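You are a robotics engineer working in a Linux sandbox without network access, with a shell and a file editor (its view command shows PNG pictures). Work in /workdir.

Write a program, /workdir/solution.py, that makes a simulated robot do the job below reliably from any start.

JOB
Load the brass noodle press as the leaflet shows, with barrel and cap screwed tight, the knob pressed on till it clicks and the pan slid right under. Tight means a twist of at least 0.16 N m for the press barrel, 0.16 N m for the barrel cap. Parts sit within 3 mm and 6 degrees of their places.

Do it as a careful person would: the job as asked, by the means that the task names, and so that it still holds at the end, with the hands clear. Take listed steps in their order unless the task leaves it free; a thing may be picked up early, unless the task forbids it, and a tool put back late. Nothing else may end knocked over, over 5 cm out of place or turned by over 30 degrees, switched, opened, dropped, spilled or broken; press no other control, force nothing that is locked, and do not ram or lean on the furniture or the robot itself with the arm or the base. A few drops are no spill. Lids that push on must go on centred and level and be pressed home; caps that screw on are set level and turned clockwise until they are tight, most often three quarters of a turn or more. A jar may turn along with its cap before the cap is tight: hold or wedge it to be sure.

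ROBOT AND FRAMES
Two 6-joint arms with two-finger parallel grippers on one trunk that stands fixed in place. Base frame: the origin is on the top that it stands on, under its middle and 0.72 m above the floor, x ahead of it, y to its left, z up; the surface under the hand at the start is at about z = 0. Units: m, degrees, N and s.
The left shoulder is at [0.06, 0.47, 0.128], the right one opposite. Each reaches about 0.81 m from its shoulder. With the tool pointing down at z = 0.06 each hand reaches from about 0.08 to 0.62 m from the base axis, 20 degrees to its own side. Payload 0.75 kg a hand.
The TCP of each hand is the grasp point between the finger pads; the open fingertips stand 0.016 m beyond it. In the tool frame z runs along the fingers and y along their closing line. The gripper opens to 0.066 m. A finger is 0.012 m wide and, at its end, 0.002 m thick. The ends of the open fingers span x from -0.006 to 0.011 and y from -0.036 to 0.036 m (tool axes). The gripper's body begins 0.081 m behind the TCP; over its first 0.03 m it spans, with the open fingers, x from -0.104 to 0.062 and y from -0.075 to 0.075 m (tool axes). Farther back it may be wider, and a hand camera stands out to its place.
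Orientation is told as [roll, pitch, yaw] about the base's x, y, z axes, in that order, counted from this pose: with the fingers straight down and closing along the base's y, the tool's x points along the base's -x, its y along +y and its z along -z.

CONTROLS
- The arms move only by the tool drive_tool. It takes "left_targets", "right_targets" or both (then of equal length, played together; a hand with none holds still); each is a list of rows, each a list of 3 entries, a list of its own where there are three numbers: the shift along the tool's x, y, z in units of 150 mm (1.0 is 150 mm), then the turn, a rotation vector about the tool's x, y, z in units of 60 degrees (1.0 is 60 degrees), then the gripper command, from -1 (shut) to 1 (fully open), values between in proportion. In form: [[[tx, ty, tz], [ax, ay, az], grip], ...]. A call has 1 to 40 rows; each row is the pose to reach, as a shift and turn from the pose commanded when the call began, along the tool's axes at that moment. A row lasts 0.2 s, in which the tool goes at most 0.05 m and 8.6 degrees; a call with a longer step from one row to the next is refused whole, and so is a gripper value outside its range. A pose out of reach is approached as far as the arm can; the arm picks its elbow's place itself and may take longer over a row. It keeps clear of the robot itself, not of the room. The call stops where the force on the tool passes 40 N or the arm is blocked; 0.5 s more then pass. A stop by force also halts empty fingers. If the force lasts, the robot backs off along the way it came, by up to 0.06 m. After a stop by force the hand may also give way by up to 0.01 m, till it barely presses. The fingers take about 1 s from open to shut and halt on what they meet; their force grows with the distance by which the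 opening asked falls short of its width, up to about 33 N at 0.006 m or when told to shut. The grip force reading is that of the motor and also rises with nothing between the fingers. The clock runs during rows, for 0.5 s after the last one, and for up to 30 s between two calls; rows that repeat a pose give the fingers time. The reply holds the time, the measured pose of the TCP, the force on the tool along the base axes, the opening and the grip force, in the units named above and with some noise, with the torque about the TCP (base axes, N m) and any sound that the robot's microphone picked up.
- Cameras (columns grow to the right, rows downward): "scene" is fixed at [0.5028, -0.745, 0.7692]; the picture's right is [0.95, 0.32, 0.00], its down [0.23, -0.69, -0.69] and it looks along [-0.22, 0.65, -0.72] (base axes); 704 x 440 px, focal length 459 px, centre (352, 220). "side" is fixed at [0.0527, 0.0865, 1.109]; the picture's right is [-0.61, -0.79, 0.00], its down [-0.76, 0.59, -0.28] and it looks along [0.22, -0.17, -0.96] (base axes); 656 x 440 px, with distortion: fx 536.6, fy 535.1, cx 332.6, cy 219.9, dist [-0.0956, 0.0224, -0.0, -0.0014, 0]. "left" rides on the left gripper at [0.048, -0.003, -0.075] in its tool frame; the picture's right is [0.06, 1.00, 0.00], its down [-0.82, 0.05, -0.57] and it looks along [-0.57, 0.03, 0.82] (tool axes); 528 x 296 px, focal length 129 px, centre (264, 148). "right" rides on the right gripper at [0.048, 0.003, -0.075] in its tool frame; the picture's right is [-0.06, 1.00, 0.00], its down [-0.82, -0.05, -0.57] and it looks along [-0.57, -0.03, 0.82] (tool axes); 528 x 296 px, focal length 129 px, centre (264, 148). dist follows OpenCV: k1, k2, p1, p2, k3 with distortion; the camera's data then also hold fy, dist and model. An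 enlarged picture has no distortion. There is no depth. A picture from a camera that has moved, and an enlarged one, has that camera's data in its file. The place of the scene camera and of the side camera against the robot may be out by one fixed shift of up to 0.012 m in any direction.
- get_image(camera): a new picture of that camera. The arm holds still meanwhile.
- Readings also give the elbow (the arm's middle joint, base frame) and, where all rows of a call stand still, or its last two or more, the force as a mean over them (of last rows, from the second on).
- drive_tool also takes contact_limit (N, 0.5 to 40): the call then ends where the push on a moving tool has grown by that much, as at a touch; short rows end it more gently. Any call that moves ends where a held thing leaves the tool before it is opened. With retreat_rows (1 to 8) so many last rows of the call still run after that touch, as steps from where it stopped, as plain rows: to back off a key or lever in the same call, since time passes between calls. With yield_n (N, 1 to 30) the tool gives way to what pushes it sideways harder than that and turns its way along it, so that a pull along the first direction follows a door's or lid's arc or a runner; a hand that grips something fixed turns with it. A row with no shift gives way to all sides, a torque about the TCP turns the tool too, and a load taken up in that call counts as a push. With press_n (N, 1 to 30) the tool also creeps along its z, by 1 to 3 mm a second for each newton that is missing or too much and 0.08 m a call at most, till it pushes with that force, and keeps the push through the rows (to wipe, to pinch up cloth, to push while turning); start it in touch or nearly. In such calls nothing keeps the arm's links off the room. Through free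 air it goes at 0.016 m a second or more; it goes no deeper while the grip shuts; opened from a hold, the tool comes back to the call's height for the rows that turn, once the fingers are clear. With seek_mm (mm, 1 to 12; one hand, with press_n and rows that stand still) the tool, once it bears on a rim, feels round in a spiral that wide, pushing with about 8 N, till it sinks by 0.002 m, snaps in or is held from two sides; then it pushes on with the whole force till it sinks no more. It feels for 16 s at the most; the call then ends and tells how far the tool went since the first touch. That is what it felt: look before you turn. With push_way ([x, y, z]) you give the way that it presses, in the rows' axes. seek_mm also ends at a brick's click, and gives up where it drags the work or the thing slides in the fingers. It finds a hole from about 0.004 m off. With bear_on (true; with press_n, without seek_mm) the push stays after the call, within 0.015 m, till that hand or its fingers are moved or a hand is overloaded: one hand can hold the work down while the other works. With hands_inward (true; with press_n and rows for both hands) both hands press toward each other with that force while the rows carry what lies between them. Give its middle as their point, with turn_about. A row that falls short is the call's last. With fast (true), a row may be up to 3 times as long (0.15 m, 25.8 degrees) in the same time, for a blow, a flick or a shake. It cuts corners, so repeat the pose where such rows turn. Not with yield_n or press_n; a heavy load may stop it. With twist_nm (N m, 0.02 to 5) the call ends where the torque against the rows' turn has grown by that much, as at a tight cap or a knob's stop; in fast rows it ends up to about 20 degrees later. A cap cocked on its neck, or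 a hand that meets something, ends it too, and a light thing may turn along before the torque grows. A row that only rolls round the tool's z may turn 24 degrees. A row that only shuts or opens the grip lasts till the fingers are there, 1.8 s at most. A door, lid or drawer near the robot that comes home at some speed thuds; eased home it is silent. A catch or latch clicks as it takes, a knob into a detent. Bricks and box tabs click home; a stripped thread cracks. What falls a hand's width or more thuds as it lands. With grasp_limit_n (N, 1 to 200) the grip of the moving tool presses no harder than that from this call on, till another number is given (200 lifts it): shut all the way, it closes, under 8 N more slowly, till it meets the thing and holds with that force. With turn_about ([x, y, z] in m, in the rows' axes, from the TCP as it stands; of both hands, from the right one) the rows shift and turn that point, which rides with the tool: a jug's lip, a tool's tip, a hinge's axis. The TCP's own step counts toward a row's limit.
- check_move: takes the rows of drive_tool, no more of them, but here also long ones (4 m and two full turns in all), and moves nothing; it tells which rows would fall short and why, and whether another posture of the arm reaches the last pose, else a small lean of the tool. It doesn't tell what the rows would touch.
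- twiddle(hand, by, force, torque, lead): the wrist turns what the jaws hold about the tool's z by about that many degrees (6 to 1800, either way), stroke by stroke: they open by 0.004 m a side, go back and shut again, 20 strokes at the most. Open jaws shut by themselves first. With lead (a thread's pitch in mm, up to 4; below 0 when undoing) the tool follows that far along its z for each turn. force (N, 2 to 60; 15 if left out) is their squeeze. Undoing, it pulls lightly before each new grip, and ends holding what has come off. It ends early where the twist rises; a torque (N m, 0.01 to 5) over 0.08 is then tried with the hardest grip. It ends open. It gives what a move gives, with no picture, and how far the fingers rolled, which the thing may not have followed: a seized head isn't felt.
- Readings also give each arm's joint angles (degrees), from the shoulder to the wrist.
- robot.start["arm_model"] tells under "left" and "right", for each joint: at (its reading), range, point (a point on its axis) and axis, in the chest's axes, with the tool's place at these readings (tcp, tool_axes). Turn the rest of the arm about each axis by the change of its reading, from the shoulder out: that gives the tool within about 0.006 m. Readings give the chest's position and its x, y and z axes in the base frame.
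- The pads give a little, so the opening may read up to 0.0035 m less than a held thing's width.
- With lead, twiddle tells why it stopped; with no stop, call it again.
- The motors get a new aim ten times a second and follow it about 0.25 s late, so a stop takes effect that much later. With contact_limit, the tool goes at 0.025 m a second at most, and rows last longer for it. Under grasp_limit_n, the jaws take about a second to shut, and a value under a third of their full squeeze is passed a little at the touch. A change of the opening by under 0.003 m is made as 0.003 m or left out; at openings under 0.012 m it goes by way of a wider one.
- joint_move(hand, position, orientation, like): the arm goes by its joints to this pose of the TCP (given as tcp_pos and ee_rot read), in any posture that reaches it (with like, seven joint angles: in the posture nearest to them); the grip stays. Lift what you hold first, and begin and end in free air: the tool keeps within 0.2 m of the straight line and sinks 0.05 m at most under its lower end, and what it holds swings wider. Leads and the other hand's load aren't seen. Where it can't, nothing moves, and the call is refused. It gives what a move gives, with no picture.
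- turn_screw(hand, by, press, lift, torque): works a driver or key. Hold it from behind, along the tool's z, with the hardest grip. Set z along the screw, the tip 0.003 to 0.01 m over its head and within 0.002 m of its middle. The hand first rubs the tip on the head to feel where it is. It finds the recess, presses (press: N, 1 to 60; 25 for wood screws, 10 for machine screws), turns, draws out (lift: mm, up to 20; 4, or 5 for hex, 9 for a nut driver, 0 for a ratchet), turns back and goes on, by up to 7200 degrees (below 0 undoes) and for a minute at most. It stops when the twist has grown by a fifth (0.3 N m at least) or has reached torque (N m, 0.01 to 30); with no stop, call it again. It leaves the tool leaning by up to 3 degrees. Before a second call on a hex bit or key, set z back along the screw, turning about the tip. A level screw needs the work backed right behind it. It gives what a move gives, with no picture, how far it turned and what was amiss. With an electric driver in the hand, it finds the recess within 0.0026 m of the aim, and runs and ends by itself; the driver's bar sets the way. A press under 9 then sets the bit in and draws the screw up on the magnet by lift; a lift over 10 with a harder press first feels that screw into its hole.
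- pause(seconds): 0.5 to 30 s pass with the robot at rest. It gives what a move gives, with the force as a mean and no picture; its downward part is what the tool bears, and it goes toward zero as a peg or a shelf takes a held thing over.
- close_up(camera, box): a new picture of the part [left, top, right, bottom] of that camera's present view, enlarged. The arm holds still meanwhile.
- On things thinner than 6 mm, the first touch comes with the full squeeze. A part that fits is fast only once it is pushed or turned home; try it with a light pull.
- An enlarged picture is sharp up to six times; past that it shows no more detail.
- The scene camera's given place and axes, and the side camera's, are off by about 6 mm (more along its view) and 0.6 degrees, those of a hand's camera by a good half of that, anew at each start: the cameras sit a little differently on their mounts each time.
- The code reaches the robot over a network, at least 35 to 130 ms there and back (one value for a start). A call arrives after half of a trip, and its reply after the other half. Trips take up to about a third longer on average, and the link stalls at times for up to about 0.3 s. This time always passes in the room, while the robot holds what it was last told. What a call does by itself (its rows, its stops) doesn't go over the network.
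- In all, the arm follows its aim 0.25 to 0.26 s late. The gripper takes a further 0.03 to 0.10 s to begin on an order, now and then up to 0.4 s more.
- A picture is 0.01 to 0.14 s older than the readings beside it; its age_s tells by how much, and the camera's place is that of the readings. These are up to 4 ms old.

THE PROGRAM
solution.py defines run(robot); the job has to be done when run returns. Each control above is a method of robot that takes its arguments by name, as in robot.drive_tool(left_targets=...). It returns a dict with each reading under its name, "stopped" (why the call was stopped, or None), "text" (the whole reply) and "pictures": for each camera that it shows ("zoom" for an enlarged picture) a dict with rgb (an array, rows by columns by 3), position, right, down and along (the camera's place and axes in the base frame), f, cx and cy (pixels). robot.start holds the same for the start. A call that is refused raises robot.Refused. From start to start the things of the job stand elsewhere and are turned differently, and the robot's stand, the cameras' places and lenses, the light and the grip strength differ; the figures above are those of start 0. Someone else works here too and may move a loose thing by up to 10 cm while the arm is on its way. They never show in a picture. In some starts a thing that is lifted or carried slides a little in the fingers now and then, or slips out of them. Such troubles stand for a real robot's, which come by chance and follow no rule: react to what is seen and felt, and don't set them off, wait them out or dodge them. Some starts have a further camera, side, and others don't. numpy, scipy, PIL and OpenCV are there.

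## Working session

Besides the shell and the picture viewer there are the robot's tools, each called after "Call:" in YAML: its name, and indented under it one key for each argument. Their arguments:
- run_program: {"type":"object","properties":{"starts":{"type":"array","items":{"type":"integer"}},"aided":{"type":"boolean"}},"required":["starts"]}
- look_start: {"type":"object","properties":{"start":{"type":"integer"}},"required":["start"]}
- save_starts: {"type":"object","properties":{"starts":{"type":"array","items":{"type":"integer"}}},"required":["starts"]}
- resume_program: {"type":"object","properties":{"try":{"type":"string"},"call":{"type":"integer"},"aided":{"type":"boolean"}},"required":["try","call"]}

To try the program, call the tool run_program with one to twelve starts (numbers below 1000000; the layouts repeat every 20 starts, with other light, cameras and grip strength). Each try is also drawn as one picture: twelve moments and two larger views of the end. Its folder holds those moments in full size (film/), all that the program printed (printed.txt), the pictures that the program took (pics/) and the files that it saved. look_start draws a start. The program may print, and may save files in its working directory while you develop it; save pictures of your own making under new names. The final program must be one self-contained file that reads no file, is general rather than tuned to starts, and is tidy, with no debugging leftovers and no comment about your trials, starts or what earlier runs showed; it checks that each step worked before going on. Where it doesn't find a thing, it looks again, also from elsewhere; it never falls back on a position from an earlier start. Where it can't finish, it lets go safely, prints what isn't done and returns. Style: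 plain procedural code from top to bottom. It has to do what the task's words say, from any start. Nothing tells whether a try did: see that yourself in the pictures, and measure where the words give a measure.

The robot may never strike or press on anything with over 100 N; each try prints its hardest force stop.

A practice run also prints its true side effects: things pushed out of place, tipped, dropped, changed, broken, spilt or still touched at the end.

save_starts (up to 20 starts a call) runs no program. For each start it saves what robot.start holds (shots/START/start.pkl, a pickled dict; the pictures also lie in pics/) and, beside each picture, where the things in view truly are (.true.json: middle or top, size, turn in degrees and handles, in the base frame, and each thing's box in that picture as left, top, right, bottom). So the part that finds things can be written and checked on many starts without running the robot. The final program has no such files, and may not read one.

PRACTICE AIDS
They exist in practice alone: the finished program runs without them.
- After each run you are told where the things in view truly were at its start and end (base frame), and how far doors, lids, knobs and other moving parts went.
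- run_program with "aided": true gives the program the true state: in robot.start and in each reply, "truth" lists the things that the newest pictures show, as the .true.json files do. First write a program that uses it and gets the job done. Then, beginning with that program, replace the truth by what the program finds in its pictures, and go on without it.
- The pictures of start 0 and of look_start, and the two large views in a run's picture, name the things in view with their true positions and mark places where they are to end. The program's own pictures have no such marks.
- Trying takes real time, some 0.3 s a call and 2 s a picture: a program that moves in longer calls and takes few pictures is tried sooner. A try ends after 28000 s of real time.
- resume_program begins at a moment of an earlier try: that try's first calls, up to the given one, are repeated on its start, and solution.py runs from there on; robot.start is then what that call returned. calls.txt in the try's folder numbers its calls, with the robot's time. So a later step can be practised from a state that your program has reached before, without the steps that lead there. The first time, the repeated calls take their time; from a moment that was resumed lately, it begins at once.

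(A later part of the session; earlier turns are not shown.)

```bash
cd /workdir; cat src/3_vision.py
```

```text
# ---------------------------------------------------------------- pictures

def told_pose(picture):
    """The camera's pose as the picture tells it: x right, y down, z along."""
    pose = shift(*picture["position"])
    left, _, right = np.linalg.svd(np.c_[picture["right"], picture["down"], picture["along"]])
    pose[:3, :3] = left @ right
    return pose


def view_of(picture, pose, cast_of_camera, covers=()):
    """A picture made ready for fitting. Covers are (body, pose) pairs in front of the scene."""
    rgb = cv2.GaussianBlur(picture["rgb"].astype(np.float32), (0, 0), 0.7) * cast_of_camera
    return dict(pose=pose, f=picture["f"], centre=np.array([picture["cx"], picture["cy"]]),
                size=np.array(rgb.shape[1::-1]), rgb=rgb, covers=list(covers), maps={})


def pixels(view, points):
    """Pixels of points given in the camera's frame."""
    return view["centre"] + view["f"] * points[..., :2] / np.maximum(points[..., 2:], 1e-3)


def project(view, points):
    return pixels(view, apply(inv(view["pose"]), points))


def rays(view, spots):
    return np.concatenate([(spots - view["centre"]) / view["f"], np.ones(spots.shape[:-1] + (1,))], -1)


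def at_height(view, spot, height):
    """Where the ray through a pixel comes down to the given height."""
    eye, way = view["pose"][:3, 3], view["pose"][:3, :3] @ rays(view, np.asarray(spot, float))
    return eye + way * (height - eye[Z]) / min(way[Z], -1e-3)


def sample(image, spots):
    spots = (spots - 0.5).astype(np.float32)
    return cv2.remap(image, spots[..., 0], spots[..., 1], cv2.INTER_LINEAR, borderMode=cv2.BORDER_REPLICATE)


def colour_cast(picture):
    """Gains that give the table top its usual beige in this camera."""
    view = view_of(picture, told_pose(picture), np.float32(1))
    grid = np.stack(np.meshgrid(np.linspace(0.05, 0.4, 36), np.linspace(-0.4, 0.4, 81), [0.0]), -1)
    spots = project(view, grid.reshape(-1, 3))
    colours = sample(view["rgb"], spots[np.all((spots > 0) & (spots < view["size"]), 1)][None])[0]
    colours = colours[colours[:, 1] >= np.percentile(colours[:, 1], 60)]
    ratios = np.median(colours / colours[:, 1:2], 0)
    return np.clip(np.array([1.055, 1, 0.825]) / ratios, 0.85, 1.18).astype(np.float32)


def paint_map(view, paint):
    """For each pixel, from 0 to 1, how much it looks like the given paint."""
    if not view["maps"]:
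        logs = np.log(view["rgb"] + 20)
        red, yellow, light = logs[..., 0] - logs[..., 1], logs[..., 1] - logs[..., 2], logs[..., 1]
        table = (ramp(abs(red - 0.05), 0.12, 0.06) * ramp(abs(yellow - 0.2), 0.25, 0.12)
                 * ramp(light, 4.2, 4.7)).astype(np.float32) + 1e-4

        def around(image):
            small = [cv2.GaussianBlur(cv2.resize(layer, None, fx=0.125, fy=0.125, interpolation=cv2.INTER_AREA),
                                      (0, 0), 5) for layer in (image * table, table)]
            return cv2.resize(small[0] / small[1], tuple(map(int, view["size"])))

        warmth = cv2.GaussianBlur(red + yellow, (0, 0), 0.8)
        paler, lighter = around(warmth) - warmth, light - around(light)
        maps = {
            WOOD: ramp(red, 0.15, 0.26) * ramp(red, 0.85, 0.72) * ramp(yellow - 2.8 * red, 0.15, -0.1),
            BRASS: ramp(yellow + 0.5 * np.clip(lighter, -0.5, 0.2), 0.3, 0.6) * ramp(red, 0.09, 0.17)
            * ramp(yellow - 2.4 * red, -0.1, 0.2),
            GREEN: ramp(red, -0.12, -0.28) * ramp(yellow, 0.2, 0.4),
            RED: ramp(red - 0.3 * yellow, 0.1, 0.6),
            WHITE: ramp(paler + 0.15 * np.clip(lighter, -0.3, 0.2), 0.02, 0.08) * ramp(lighter, -0.6, -0.25),
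            STEEL: np.maximum(ramp(paler, 0.02, 0.08), ramp(lighter, -0.15, -0.6)),
            BLACK: ramp(lighter, -0.55, -0.95) * ramp(abs(red - 0.04), 0.22, 0.14),
        }
        maps[SHADED] = 1 - maps[WHITE]
        view["maps"] = {key: value.astype(np.float32) for key, value in maps.items()}
    return view["maps"][paint]


# ---------------------------------------------------------------- outlines

def cast(body, ways):
    """Depth and face (or -1) that rays from the origin meet first."""
    height = np.sum(body["normals"] * body["faces"][:, 0], 1)
    front = np.flatnonzero(height < 0)
    walls = np.cross(body["faces"][front], np.roll(body["faces"][front], -1, 1)).astype(np.float32)
    inside = np.ones((len(ways), len(front)), bool)
    for k in range(4):
        inside &= ways.astype(np.float32) @ walls[:, k].T <= 1e-12
    ray, face = np.nonzero(inside)
    face = front[face]
    depths = height[face] / np.minimum(np.sum(ways[ray] * body["normals"][face], 1), -1e-9)
    order = np.argsort(-depths)
    depth, met = np.full(len(ways), np.inf), np.full(len(ways), -1)
    depth[ray[order]], met[ray[order]] = depths[order], face[order]
    return depth, met


def outline(view, body, pose, others=()):
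    """Points along the body's visible edges, with their outward normals in the picture."""
    into = inv(view["pose"])
    seen = moved(body, into @ pose)
    facing = np.sum(seen["normals"] * seen["faces"][:, 0], 1) < 0
    first, second = facing[seen["sides"]].T
    use = ((first != second) | (first & second & seen["sharp"])) & (seen["edges"][..., Z].min(1) > 0.012)
    edges, faces = seen["edges"][use], np.where(first, *seen["sides"].T)[use]
    ends = pixels(view, edges)
    lengths = np.minimum(norm(ends[:, 1] - ends[:, 0]), 900)
    step = np.clip(lengths.sum() / 400, 2, 6)
    along = np.arange(step / 2, lengths.sum() - 1e-6, step)
    k = np.searchsorted(np.cumsum(lengths), along)
    points = edges[k, 1] - (edges[k, 1] - edges[k, 0]) * ((np.cumsum(lengths)[k] - along) / lengths[k])[:, None]
    spots = pixels(view, points)
    normals = unit(ends[k, 1] - ends[k, 0]) @ np.array([[0, 1], [-1, 0]])
    inward = pixels(view, points + 1e-4 * unit(seen["faces"][faces[k]].mean(1) - points)) - spots
    normals *= np.where(np.sum(inward * normals, 1) > 0, -1, 1)[:, None]
    within = np.all((spots > 3) & (spots < view["size"] - 3), 1)
    points, spots, normals = points[within], spots[within], normals[within]
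    scene = join(seen, *[moved(other, into @ place) for other, place in [*others, *view["covers"]]])
    depth, met = cast(scene, rays(view, np.concatenate([spots + side * normals for side in (0.05, -1.5, 2.5)])))
    depth, met = depth.reshape(3, -1), met.reshape(3, -1)
    paint = np.where(met < 0, -1, scene["paint"][met])
    clear = ((depth[0] > points[:, Z] - 0.0007) & (depth[2] > points[:, Z] - 0.004)
             & (met[1] >= 0) & (met[1] < len(facing)))
    return dict(points=apply(inv(into @ pose), points[clear]), spots=spots[clear], normals=normals[clear],
                inner=paint[1][clear], border=(paint[1] != paint[2])[clear])


def find_edges(view, line, reach):
    """For each outline point, the offset (pixels) and strength of the likeliest edge near it."""
    step = 0.5 if reach < 12 else 1.0
    side = int(3 / step)
    offsets = step * np.arange(-int(reach / step) - side - 1, int(reach / step) + side + 2)
    spots = line["spots"][:, None] + line["normals"][:, None] * offsets[:, None]
    across = line["normals"][:, None] @ np.array([[0, 1], [-1, 0]])
    colour = sum(sample(view["rgb"], spots + k * across) for k in (-1.3, 0, 1.3)) / 3
    slope = norm(np.gradient(colour, step, axis=1)) / np.sqrt(colour.mean(2) + 20)
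    likeness = np.zeros(slope.shape)
    for paint in np.unique(line["inner"]):
        likeness[line["inner"] == paint] = sample(paint_map(view, paint), spots[line["inner"] == paint])
    total = np.cumsum(likeness, 1)
    i = np.arange(side + 1, len(offsets) - side - 1)
    drop = (total[:, i - 1] - total[:, i - 1 - side] - total[:, i + side] + total[:, i]) / side
    faint = np.isin(line["inner"], (WHITE, SHADED, STEEL))[:, None]
    worth = np.where(line["border"][:, None], np.clip(1.5 * drop, 0.3 * faint, 1), 0.4 if reach < 5 else 0)
    strength = worth * np.minimum(np.sqrt(slope[:, i]), 2) * ramp(slope[:, i], 0.1, 0.4)
    strength *= (slope[:, i] >= slope[:, i - 1]) & (slope[:, i] > slope[:, i + 1])
    best = np.argmax(strength * np.exp(-0.5 * (offsets[i] / reach) ** 2), 1)
    row, k = np.arange(len(best)), i[best]
    before, peak, after = slope[row, k - 1], slope[row, k], slope[row, k + 1]
    between = np.clip(0.5 * (before - after) / np.minimum(before - 2 * peak + after, -1e-6), -1, 1)
    return offsets[k] + step * between, np.minimum(strength[row, best], 1)


def fit(views, body, pose, spread, reach, others=(), pivot=None):
    """Moves a body from the given pose until its outline lies on the pictures' edges.

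    Spread is how far the pose may be off (three shifts and three turns, in the frame
    of the pivot) and reach how far from its edges the outline may begin. The result's
    score is the share of the outline that found an edge.
    """
    middle = apply(pose, body["faces"].mean((0, 1)))
    pivot = shift(*middle) if pivot is None else pivot
    frame, axes = shift(*pivot[:3, 3]), np.kron(np.eye(2), pivot[:3, :3])
    prior, change = axes @ np.diag(np.asarray(spread, float) ** -2) @ axes.T, np.zeros(6)
    scales = [view["f"] / norm(middle - view["pose"][:3, 3]) for view in views]
    stages = int(max(np.log(reach * max(scales) / 2.5), 0) / np.log(1.5)) + 3
    place, known, agree = pose, prior, np.zeros(0)
    for stage in range(stages):
        marks = []
        for view, scale in zip(views, scales):
            line = outline(view, body, place, others)
            if len(line["spots"]) >= 8:
                width = float(np.clip(reach * scale / 1.5 ** max(stage - 1, 0), 2.5, 60))
                marks.append((view, line, width, *find_edges(view, line, width)))
        if not marks:
            return dict(pose=pose, score=0.0, count=0, known=prior)
        for _ in range(3):
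            known, pull, agree = prior.copy(), -prior @ change, []
            for view, line, width, offset, strength in marks:
                points = apply(place, line["points"])
                near = apply(inv(view["pose"]), points)
                miss = offset + np.sum((line["spots"] - pixels(view, near)) * line["normals"], 1)
                way = np.c_[line["normals"], -np.sum(line["normals"] * near[:, :2], 1) / near[:, Z]]
                way = way * view["f"] / near[:, 2:] @ view["pose"][:3, :3].T
                slopes = np.c_[way, np.cross(points - frame[:3, 3] - change[:3], way)]
                weight = strength / (1 + (miss / (0.3 * width)) ** 2) / (0.6 * width) ** 2
                known += slopes.T @ (slopes * weight[:, None])
                pull += slopes.T @ (weight * miss)
                agree.append((ramp(abs(miss), 2.0, 0.8) * ramp(strength, 0.05, 0.3))[line["border"]])
            change += np.linalg.solve(known, pull)
            place = frame @ from_vector(change) @ inv(frame) @ pose
    agree = np.concatenate(agree)
    return dict(pose=place, score=agree.sum() / (len(agree) + 5), count=len(agree), known=known)


def holes_seen(view, name, pose):
    """The share of the rims of a cup's holes that lie on edges of the view, at the best spin of the cup."""
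    radius, faces, circles = HOLES[name]
    into = inv(view["pose"]) @ pose
    height = faces[int(inv(into)[Z, 3] > faces[0] * MM)]
    holes = np.concatenate([turn(Z, np.arange(count) * 2 * np.pi / count) @ shift(ring * MM, 0, height * MM)
                            for ring, count in circles])
    rims = (holes[:, None] @ turn(Z, SPINS) @ shift(radius * MM, 0, 0)).reshape(-1, 4, 4)
    rims = into @ turn(Z, np.arange(0, 180, 4) * DEG)[:, None] @ rims
    points = rims[..., :3, 3]
    depth = cast(moved(SHAPES[name], into), (points / points[..., 2:]).reshape(-1, 3))[0].reshape(points.shape[:2])
    light = np.log(view["rgb"] + 20)
    across, along = [norm(sample(light, pixels(view, points + step)) - sample(light, pixels(view, points - step)))
                     for step in (0.0006 * rims[..., :3, X], 0.0006 * rims[..., :3, Y])]
    return np.mean((depth > points[..., Z] - 0.001) * (across - along) / (across + along + 0.1), 1).max()


def hollow_seen(view, pose):
    """From 0 to 1, how clearly the view shows the step from the cap's rim into its hollow."""
    spokes = (pose @ turn(Z, SPINS)[:, None] @ shift(np.arange(12, 23.1, 0.5) * MM, 0, 0))[..., :3, 3]
    light = sample(np.log(view["rgb"] + 20), project(view, spokes))
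    step = np.percentile(norm(light[:, 3:] - light[:, :-3]).max(1), 70)
    return ramp(step, 0.25, 0.45) * (unit(apply(inv(pose), view["pose"][:3, 3]))[Z] < -0.25)


def right_way_round(views, name, pose):
    """A part's pose, turned end for end if the views clearly show it so."""
    if name not in HOLES:
        return pose
    own, other = [max(holes_seen(view, name, end) for view in views)
                  + (0.25 * hollow_seen(views[0], end) if name == "cap" else 0)
                  for end in (pose, end_for_end(name, pose))]
    return end_for_end(name, pose) if other > own + 0.13 else pose


def silhouette(view, body, pose, paint=None):
    """A mask of the pixels that the body, or its faces of one paint, would cover."""
    mask = np.zeros(view["size"][::-1], np.uint8)
    faces = apply(inv(view["pose"]) @ pose, body["faces"].reshape(-1, 3)).reshape(-1, 4, 3)
    use = (faces[..., Z].min(1) > 0.005) & (paint is None or body["paint"] == paint)
    for corners in np.clip(pixels(view, faces[use]) - 0.5, -4000, 4000):
        cv2.fillConvexPoly(mask, np.round(corners * 8).astype(np.int32), 1, shift=3)
    return mask


def open_part(view, others):
    """A mask of the pixels that neither the covers nor the other bodies take up."""
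    taken = np.zeros(view["size"][::-1], np.uint8)
    for body, pose in [*view["covers"], *others]:
        taken |= silhouette(view, body, pose)
    return 1 - cv2.dilate(taken, np.ones((3, 3), np.uint8))


def paint_match(view, body, pose, reach, usable):
    """Compares the body's silhouette with the picture's paints, for each shift within reach.

    Returns the matches (1 at best), the pixel to which each takes the body's
    middle, and the share of the silhouette that is in plain view.
    """
    centre, size = apply(pose, body["faces"].mean((0, 1))), size_of(body)
    depth = max(apply(inv(view["pose"]), centre)[Z], 0.02)
    spot, zoom = project(view, centre), min(44 * depth / (size * view["f"]), 2)
    margin = int(np.clip(reach * view["f"] * zoom / depth, 1, 50))
    patch = dict(view, f=view["f"] * zoom, centre=(view["centre"] - spot) * zoom + 50, size=np.array([100, 100]))
    grid = np.stack(np.meshgrid(*[np.arange(-margin, 100 + margin) - 49.5] * 2), -1) / zoom + spot
    seen = sample(usable, grid) * np.all((grid > 0) & (grid < view["size"]), -1)
    if not seen.any():
        return np.zeros((1, 1)), spot[None, None], 0.0
    paints = np.setdiff1d(body["paint"], SHADED)
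    shapes = [silhouette(patch, body, pose, paint) for paint in paints]
    maps = [sample(paint_map(view, paint), grid) for paint in paints]
    whole = silhouette(patch, body, pose)
    halo = cv2.dilate(whole, np.ones((7, 7), np.uint8)) - whole
    pairs = [*zip(maps, shapes), (1 - np.max(maps, 0), halo)]
    matches = sum(cv2.matchTemplate(np.float32(seen * (2 * image - 1)), np.float32(shape), cv2.TM_CCORR)
                  for image, shape in pairs) / (sum(shape.sum() for _, shape in pairs) + 1)
    share = np.sum(seen[margin:-margin, margin:-margin] * whole) / (whole.sum() + 1)
    return matches, grid[50:-49, 50:-49] - 0.5 / zoom, share


def slide(view, body, pose, reach, usable):
    """Shifts a body over the table to its best match with the picture's paints."""
    for step in (reach, reach / 3):
        matches, spots, _ = paint_match(view, body, pose, step, usable)
        best, centre = np.unravel_index(np.argmax(matches), matches.shape), apply(pose, body["faces"].mean((0, 1)))
        if matches[best] > 0:
            pose = shift(*(at_height(view, spots[best], centre[Z]) - centre)) @ pose
    return pose, float(matches[best])


def within_reach(places):
    return (places[..., X] > -0.06) & (places[..., X] < 0.75) & (abs(places[..., Y]) < 0.65)


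def patches(view, paint, usable, height):
    """Place and width of each patch of a paint, were it at the given height."""
    mask = cv2.morphologyEx(np.uint8(paint_map(view, paint) * usable > 0.5), cv2.MORPH_OPEN, np.ones((3, 3), np.uint8))
    _, _, stats, centres = cv2.connectedComponentsWithStats(mask)
    found = []
    for area, centre in zip(stats[1:, cv2.CC_STAT_AREA], centres[1:] + 0.5):
        place = at_height(view, centre, height)
        if within_reach(place):
            depth = apply(inv(view["pose"]), place)[Z]
            found.append((place, np.sqrt(area / norm(rays(view, centre))) * depth / view["f"]))
    return found
```

```bash
cd /workdir; cat src/5_room.py src/6_look.py
```

```text
# ---------------------------------------------------------------- keeping clear

def rod(radius, low, high):
    return (-radius, radius, -radius, radius, low, high, radius)


# Hulls are boxes (x from, to, y from, to, z from, to) with upright edges rounded by a radius.
HULLS = {
    "stand": [(-42, 42, -70, 70, 74, 90, 0), (-85, 62, -78, 78, 0, 14, 0), (-40, 40, 46, 64, 0, 90, 0),
              (-40, 40, -64, -46, 0, 90, 0), (-15, 15, -105, 105, 0, 9, 0), rod(23.5, 90, 97)],
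    "die cup": [rod(19, 0, 17)],
    "dough": [rod(15, 0, 45)],
    "barrel": [rod(28, 0, 14.4), rod(23, 0, 80)],
    "piston": [rod(19, 0, 11), rod(5, 0, 88)],
    "cap": [rod(28, 0, 16.4)],
    "knob": [rod(14, 0, 15), rod(21, 15, 31)],
    "pan": [(-50, 50, -43, 43, 0, 40, 9), (-99, -50, -6, 6, 18, 38, 0)],
    "leaflet": [(0, 120, -210, 210, 0, 306, 0)],
    "saucer": [rod(43, 0, 6)],
    "colander": [rod(85, 0, 45), rod(105, 0, 80), rod(122, 80, 125), rod(150, 115, 127)],
    "pole": [rod(20, 0, 900)],
    "pole foot": [rod(50, 0, 43), (-36, 36, -36, 36, 0, 58, 4), rod(32, 0, 98)],
    "arm base": [rod(105, 0, 25), rod(70, 0, 170)],
    "forearm": [rod(45, -60, 340)],
    "hand": [(-9, 16, -40, 40, -25, 16, 0), (-20, 29, -48, 48, -81, -25, 0), (-31, 64, -76, 76, -120, -68, 20),
             (-115, 0, -28, 28, -155, -92, 0), rod(42, -240, -110)],
}
POLE = shift(0, 0, 0.09) @ turn(Y, -16 * DEG)


def hand_balls(opening):
    """Balls (x, y, z, radius) that fill the gripper, in the tool frame."""
    balls = [(x, y, -90, 19) for x in (-12, 12) for y in range(-57, 58, 19)]
    balls += [(50, 0, -79, 14), (34, 0, -94, 12), (-38, 0, -128, 20), (-60, 0, -128, 20)]
    balls += [(x, y, z, 16) for x, z in [(-76, -136), (-87, -124), (-98, -112)] for y in (-11, 11)]
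    balls += [(0, 0, z, 42) for z in (-130, -165, -200)]
    for z in np.linspace(14.3, -70, 13):
        low, high, thick = (np.interp(z, FINGER[:, 0], column) for column in FINGER.T[1:])
        balls += [(x, side * (opening / MM / 2 + y), z, 1) for x in np.linspace(low + 1, high - 1, 3)
                  for y in (1, thick - 1) for side in (1, -1)]
    return np.array(balls) * MM


def skin(name, spacing):
    """Points spread over a thing's edges."""
    edges = SHAPES[name]["edges"]
    points = (edges[:, 0] + np.linspace(0, 1, 25)[:, None, None] * (edges[:, 1] - edges[:, 0])).reshape(-1, 3)
    return points[np.unique(np.round(points / spacing), axis=0, return_index=True)[1]]


def distance_to(points, name, pose):
    """The distance of points from a thing's hull, below 0 inside it."""
    local, nearest = apply(inv(pose), points) / MM, np.inf
    for *spans, radius in HULLS[name]:
        low, high = np.reshape(spans, (3, 2)).T
        beyond = abs(local - (low + high) / 2) - (high - low) / 2 + [radius, radius, 0]
        across = norm(np.maximum(beyond[..., :2], 0)) + np.minimum(beyond[..., :2].max(-1), 0) - radius
        both = np.stack([across, beyond[..., Z]], -1)
        nearest = np.minimum(nearest, norm(np.maximum(both, 0)) + np.minimum(both.max(-1), 0))
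    return nearest * MM


def least_gap(points, things):
    return min(distance_to(points, *thing).min() for thing in things)


def obstacles(world, skip=()):
    fixed = [("pole", POLE), ("pole foot", np.eye(4))]
    fixed += [("arm base", shift(*arm["shoulder"][:2], 0)) for arm in world["arms"].values()]
    return fixed + [(name, pose) for name, pose in world["things"].items() if name not in skip]


def other_arm(world, arm):
    return next(other for other in world["arms"].values() if other is not arm)


def clearance(world, arm, joints, balls, skip=()):
    """For each set of true joint angles, the least gap between arm and room."""
    forearm, tool = links(arm, np.atleast_2d(joints))
    points = np.concatenate([apply(tool, balls[:, :3]), apply(forearm, np.outer([0.1, 0.17, 0.24], [0, 0, 1]))], 1)
    radii = np.r_[balls[:, 3], [0.04] * 3]
    gaps = points[..., Z] + 0.006 * (radii < 0.002)
    other = other_arm(world, arm)
    for name, pose in [*obstacles(world, skip), *zip(("forearm", "hand"), links(other, true_joints(other)))]:
        near = norm(points - pose[:3, 3]).min(1) < norm(np.abs(HULLS[name]).max(0)[:6].reshape(3, 2).max(1)) * MM + 0.1
        gaps[near] = np.minimum(gaps[near], distance_to(points[near], name, pose))
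    return np.minimum((gaps - radii).min(1), 0.05)


def arm_balls(arm):
    """The balls of the hand, and points on what it holds as balls of no size."""
    points = apply(arm["held"][1], skin(arm["held"][0], 0.012)) if arm["held"] else np.zeros((0, 3))
    return np.concatenate([hand_balls(arm["opening"]), np.pad(points, [(0, 0), (0, 1)])])


def find_route(world, arm, ends, wide):
    """The shortest free route between two sets of true joint angles, over a cloud of waypoints; or None.

    Away from the ends it keeps a gap as wide as given to everything.
    """
    balls, random = arm_balls(arm), np.random.default_rng(int(wide / MM))
    gaps, spots = clearance(world, arm, ends, balls), tool_at(arm, ends)[:, :3, 3]

    def free(joints):
        away = norm(tool_at(arm, joints)[:, None, :3, 3] - spots)
        return clearance(world, arm, joints, balls) > np.minimum((gaps - 0.002 + 4 * wide * away).min(1), wide)

    def passable(first, last):
        path = np.array(steps_between(arm, first, last, 0.012))
        return all(free(path[k::4]).all() for k in (2, 0, 1, 3) if k < len(path))

    @lru_cache(None)
    def linked(i, j):
        return i == j or passable(points[i], points[j])

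    if passable(*ends):
        return ends[1:]
    shares = np.clip(random.uniform(-0.7, 1.7, (240, 1)) + np.eye(6)[5] * random.normal(0, 0.4, (240, 1)), 0, 1)
    sideways = 0.6 + 2 * norm(spots[1] - spots[0])
    offsets = random.normal((0, 0, 0.9), (sideways, sideways, 0.6), (240, 3)) * random.uniform(0.02, 0.16, (240, 1))
    points = joints_for(arm, shift(*offsets.T) @ tool_at(arm, ends[0] + shares * (ends[1] - ends[0])))
    points = np.concatenate([ends, points[(slack(arm, points) > 0) & free(points)]])
    lengths = norm((points[:, None] - points) * [1, 1, 1, 0.6, 0.6, 0.2]) + 0.05 * (1 - np.eye(len(points)))
    order = np.argsort(lengths[0, :, None] + lengths + lengths[1], axis=None)
    for i, j in zip(*np.unravel_index(order, lengths.shape)):
        if linked.cache_info().misses < 600 and linked(0, i) and linked(j, 1) and linked(i, j):
            return points[[k for k in dict.fromkeys((i, j, 1)) if k != 0]]
    return None


def travel(world, arm, goal):
    """Moves the tool to a pose through free air."""
    ends = np.array([true_joints(arm), joints_for(arm, goal)])
    if slack(arm, ends[1]) < -2 * DEG:
        raise Setback(f"the {arm['hand']} arm cannot reach the place")
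    for wide in (0.025, 0.018, 0.013, 0.009):
        route = find_route(world, arm, ends, wide)
        if route is not None:
            return follow(arm, route, 0.045 if arm["held"] is None else 0.035)
    raise Setback(f"the {arm['hand']} arm has no free way")


def parking(arm):
    return hand_pose(0.24, 0.48 * SIDE[arm["hand"]], 0.3)


def is_parked(arm):
    return norm(true_tool(arm)[:3, 3] - parking(arm)[:3, 3]) < 0.05


def park(world, arm):
    if not is_parked(arm):
        travel(world, arm, parking(arm))


def park_both(world):
    """Parks the hands, the one farther from the stand first."""
    stand = world["things"]["stand"][:2, 3]
    for arm in sorted(world["arms"].values(), key=lambda arm: -norm(true_tool(arm)[:2, 3] - stand)):
        park(world, arm)


# ---------------------------------------------------------------- looking

RING = np.array([0, 0, 0.097])


def corners(name, pose, margin=0.0):
    """The corners of a box round a thing."""
    points = SHAPES[name]["faces"].reshape(-1, 3)
    spans = zip(points.min(0) - margin, points.max(0) + margin)
    return apply(pose, np.stack(np.meshgrid(*spans), -1).reshape(-1, 3))


def bodies(world, skip=()):
    """Shapes and poses of all things, the held ones too."""
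    held = {arm["held"][0]: true_tool(arm) @ arm["held"][1] for arm in world["arms"].values() if arm["held"]}
    return [(SHAPES[name], pose) for name, pose in {**world["things"], **held}.items() if name not in skip]


def post(radius, low, high):
    return lathe([(0, low), (radius, low), (radius, high), (0, high)], ROBOT, 10)


def robot_covers(world, looking=None):
    """Rough bodies of the robot, but for the arm whose camera is looking."""
    covers = [(post(52, 0, 45), np.eye(4)), (post(36, 45, 98), np.eye(4)), (post(22, 0, 580), POLE),
              (block((-150, -90), (-70, 70), (660, 750), ROBOT), np.eye(4))]
    for arm in world["arms"].values():
        joints = true_joints(arm)
        forearm, tool = links(arm, joints)
        upper_arm = shift(*arm["shoulder"]) @ turn(Z, joints[0]) @ turn(Y, joints[1])
        covers += [(post(*size), shift(*arm["shoulder"][:2], 0)) for size in [(112, 0, 22), (72, 0, 160)]]
        if arm is not looking:
            covers += [(post(42, 0, 320), upper_arm), (post(52, -70, 110), forearm), (post(32, 110, 320), forearm),
                       (post(58, -210, -65), tool), (block((-115, 0), (-30, 30), (-155, -90), ROBOT), tool),
                       (fingers(arm["opening"]), tool)]
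    return covers


def enlarge(robot, camera, pose, points):
    """A new picture of the part of the camera's view that holds the points, or of all of it."""
    lens = view_of(robot.start["pictures"][camera], pose, np.float32(1))
    low, high = np.zeros(2), lens["size"]
    if points is not None:
        spots = np.clip(project(lens, points), low, high)
        size = lens["size"] * np.clip(np.max((np.ptp(spots, axis=0) + 8) / lens["size"]), 1 / 6, 1)
        low = np.clip((spots.min(0) + spots.max(0) - size) / 2, 0, lens["size"] - size)
        high = low + size
    return robot.close_up(camera=camera, box=[float(value) for value in (*low, *high)])["pictures"]["zoom"]


def look(world, arm, points=None):
    """A view from the hand's camera, enlarged round the points."""
    camera = arm["camera"] @ arm["mount"]
    picture = enlarge(arm["robot"], arm["hand"], true_tool(arm) @ camera, points)
    read = joints_for(arm, told_pose(picture) @ inv(arm["camera"]))
    tool = tool_at(arm, read + arm["offsets"])
    covers = robot_covers(world, arm) + [(fingers(arm["opening"]), tool)]
    return dict(view_of(picture, tool @ camera, arm["cast"], covers), read=read, tool=tool)


def look_fixed(world, camera, points=None):
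    """A view from a fixed camera, enlarged round the points."""
    pose, cast_of_camera = world["cameras"][camera]
    return view_of(enlarge(world["robot"], camera, pose, points), pose, cast_of_camera, robot_covers(world))


def viewpoint(world, arm, target, distance, heading=0.0, tilt=20 * DEG):
    """A free tool pose from which the camera has the target clear of the fingers.

    Distance, heading (counted from the arm's own direction) and tilt are kept as nearly as can be.
    """
    bearing = np.arctan2(*(target - arm["shoulder"])[[Y, X]])
    headings, tilts = np.mgrid[-120:121:15, 0:71:7].reshape(2, -1) * DEG
    for away in distance + np.array([0, 0.05, 0.1]):
        sight = arm["camera"][:3, 3] + away * np.array([-np.sin(10 * DEG), 0, np.cos(10 * DEG)])
        poses = shift(*target) @ hand_pose(0, 0, 0, bearing + headings, tilts) @ shift(*-sight)
        joints = joints_for(arm, poses)
        good = (slack(arm, joints) > 3 * DEG) & (clearance(world, arm, joints, arm_balls(arm)) > 0.03)
        if good.any():
            return poses[good][np.argmin(np.hypot(headings - heading, 2 * (tilts - tilt))[good])]
    raise Setback(f"the {arm['hand']} arm has no place to look from")


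def calibrate(world):
    """Finds the stand's place, the joints' offsets and the cameras' mounts that best explain all sightings."""
    arms, stand = list(world["arms"].values()), world["things"]["stand"]
    scales = np.r_[[1.2 * DEG] * 3, [3 * DEG] * 3, [3 * MM] * 3, [0.35 * DEG] * 3]

    def placed(values):
        return shift(*values[:2], 0) @ stand @ turn(Z, values[2])

    def misses(values):
        rows = [values[:3] / [0.03, 0.03, 0.2]]
        for arm, own in zip(arms, values[3:].reshape(-1, 12)):
            camera = arm["camera"] @ from_vector(own[6:])
            rows.append(own / scales)
            if arm["tips"] is not None:
                rows.append((apply(inv(camera), PAD) - arm["tips"]) / (0.5 * MM))
            if arm["sightings"]:
                read, seen, weight = map(np.array, zip(*arm["sightings"]))
                errors = inv(placed(values) @ shift(*RING)) @ tool_at(arm, read + own[:6]) @ camera @ seen
                errors = np.c_[errors[:, :3, 3], Rotation.from_matrix(errors[:, :3, :3]).as_rotvec()]
                errors = np.einsum("nij,nj->ni", weight, errors)
                rows.append((errors / (1 + norm(errors)[:, None] ** 2 / 25) ** 0.25).ravel())
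        return np.concatenate(rows)

    begin = np.concatenate([np.zeros(3)] + [np.r_[arm["offsets"], to_vector(arm["mount"])] for arm in arms])
    values = least_squares(misses, begin, x_scale=0.01, max_nfev=12).x
    for arm, own in zip(arms, values[3:].reshape(-1, 12)):
        arm["offsets"], arm["mount"] = own[:6], from_vector(own[6:])
    change = placed(values) @ inv(stand)
    world["things"] = {name: change @ pose for name, pose in world["things"].items()}
    world["cameras"] = {name: (change @ pose, gains) for name, (pose, gains) in world["cameras"].items()}


def fit_stand(world, view, rough=False):
    """Fits the stand to a view, whose camera may be centimetres off if rough."""
    stand, others = world["things"]["stand"], bodies(world, ["stand"])
    if rough:
        stand = slide(view, SHAPES["stand"], stand, 0.08, open_part(view, others))[0]
    spread = np.array([0.01, 0.01, 0.01, 0.03, 0.03, 0.03]) * (3 if rough else 0.5)
    return fit([view], SHAPES["stand"], stand, spread, 0.02 if rough else 0.004, others, stand @ shift(*RING))


def sight_stand(world, arm, rough=False):
    """Looks at the stand and learns from it where the hand is. Tells whether it saw the stand."""
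    view = look(world, arm, corners("stand", world["things"]["stand"], 0.04 if rough else 0.003))
    found = fit_stand(world, view, rough)
    if found["score"] < 0.5 or found["count"] < 60:
        return False
    doubt = np.linalg.inv(found["known"]) + np.diag([0.25 * MM] * 3 + [0.1 * DEG] * 3) ** 2
    weight = np.linalg.cholesky(np.linalg.inv(doubt)).T
    arm["sightings"].append((view["read"], inv(view["pose"]) @ found["pose"] @ shift(*RING), weight))
    calibrate(world)
    return True


def sight_fingers(world, arm):
    """Measures where the camera has the open fingers' pads."""
    tips = fingers(arm["opening"], FINGER[-2:], BLACK)
    view = look(world, arm, apply(true_tool(arm), [(0.012, y, -0.005) for y in (-0.046, 0.046)]))
    view["covers"] = [(fingers(arm["opening"], FINGER[:-1], BLACK), view["tool"])]
    found = fit([view], tips, view["tool"], [0.004] * 3 + [0.003] * 3, 0.004, pivot=view["tool"] @ shift(*PAD))
    if found["score"] > 0.35:
        arm["tips"] = apply(inv(view["pose"]) @ found["pose"], PAD)


def find_stand(view):
    """The best fit of the stand to a view's patches of wood."""
    usable, best = open_part(view, []), dict(score=0.0)
    for place, width in patches(view, WOOD, usable, 0.06):
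        for heading in (0, 20 * DEG, -20 * DEG) if width > 0.05 else ():
            pose, match = slide(view, SHAPES["stand"], shift(*place[:2], 0) @ turn(Z, heading), 0.1, usable)
            found = fit([view], SHAPES["stand"], pose, [0.03, 0.03, 0.02, 0.03, 0.03, 0.2], 0.02)
            if match > 0.3 and found["score"] > best["score"]:
                best = found
    return best


def register_camera(world, camera):
    """Corrects a fixed camera's pose by where it sees the stand."""
    stand, (pose, cast_of_camera) = world["things"]["stand"], world["cameras"][camera]
    view = look_fixed(world, camera, corners("stand", stand, 0.035))
    rough = slide(view, SHAPES["stand"], stand, 0.06, open_part(view, []))[0]
    found = fit([view], SHAPES["stand"], rough, [0.025] * 3 + [0.01] * 3, 0.015)
    if found["score"] > 0.45:
        world["cameras"][camera] = stand @ inv(found["pose"]) @ pose, cast_of_camera


def get_bearings(world):
    """Finds the stand, and by it the true places of both hands and of all cameras."""
    arms = list(world["arms"].values())
    for arm in arms:
        reset_command(arm)
        park(world, arm)
    found = max((find_stand(look_fixed(world, camera)) for camera in world["cameras"]), key=lambda f: f["score"])
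    for arm, x in [(arm, x) for x in (0.3, 0.18, 0.42) for arm in arms]:
        if found["score"] < 0.55:
            travel(world, arm, viewpoint(world, arm, np.array([x, 0, 0.05]), 0.4))
            found = find_stand(look(world, arm))
            park(world, arm)
    if found["score"] < 0.55:
        raise Setback("the stand is nowhere to be seen")
    world["things"]["stand"] = shift(*found["pose"][:2, 3], 0) @ turn(Z, heading_of(found["pose"]))
    for arm in arms:
        sight_fingers(world, arm)
        for distance, heading, tilt in [(0.36, 0, 25), (0.3, 60, 14), (0.25, 0, 0), (0.27, -50, 28), (0.22, 0, 42),
                                        (0.32, 30, 35), (0.32, -30, 7), (0.3, 0, 21)]:
            if len(arm["sightings"]) < 5:
                target = apply(world["things"]["stand"], [0, 0, 0.06])
                travel(world, arm, viewpoint(world, arm, target, distance, heading * DEG, tilt * DEG))
                sight_stand(world, arm, rough=len(arm["sightings"]) < 3)
        if len(arm["sightings"]) < 3:
            raise Setback(f"the {arm['hand']} camera does not make out the stand")
        park(world, arm)
    for camera in world["cameras"]:
        register_camera(world, camera)


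def new_world(robot):
    cameras = {name: (told_pose(picture), colour_cast(picture))
               for name, picture in robot.start["pictures"].items() if name not in SIDE}
    return dict(robot=robot, arms={hand: new_arm(robot, hand) for hand in SIDE}, cameras=cameras, things={},
                fitted=set(), overviews=0, tried=[], shunned=[], last_grip=[])
```

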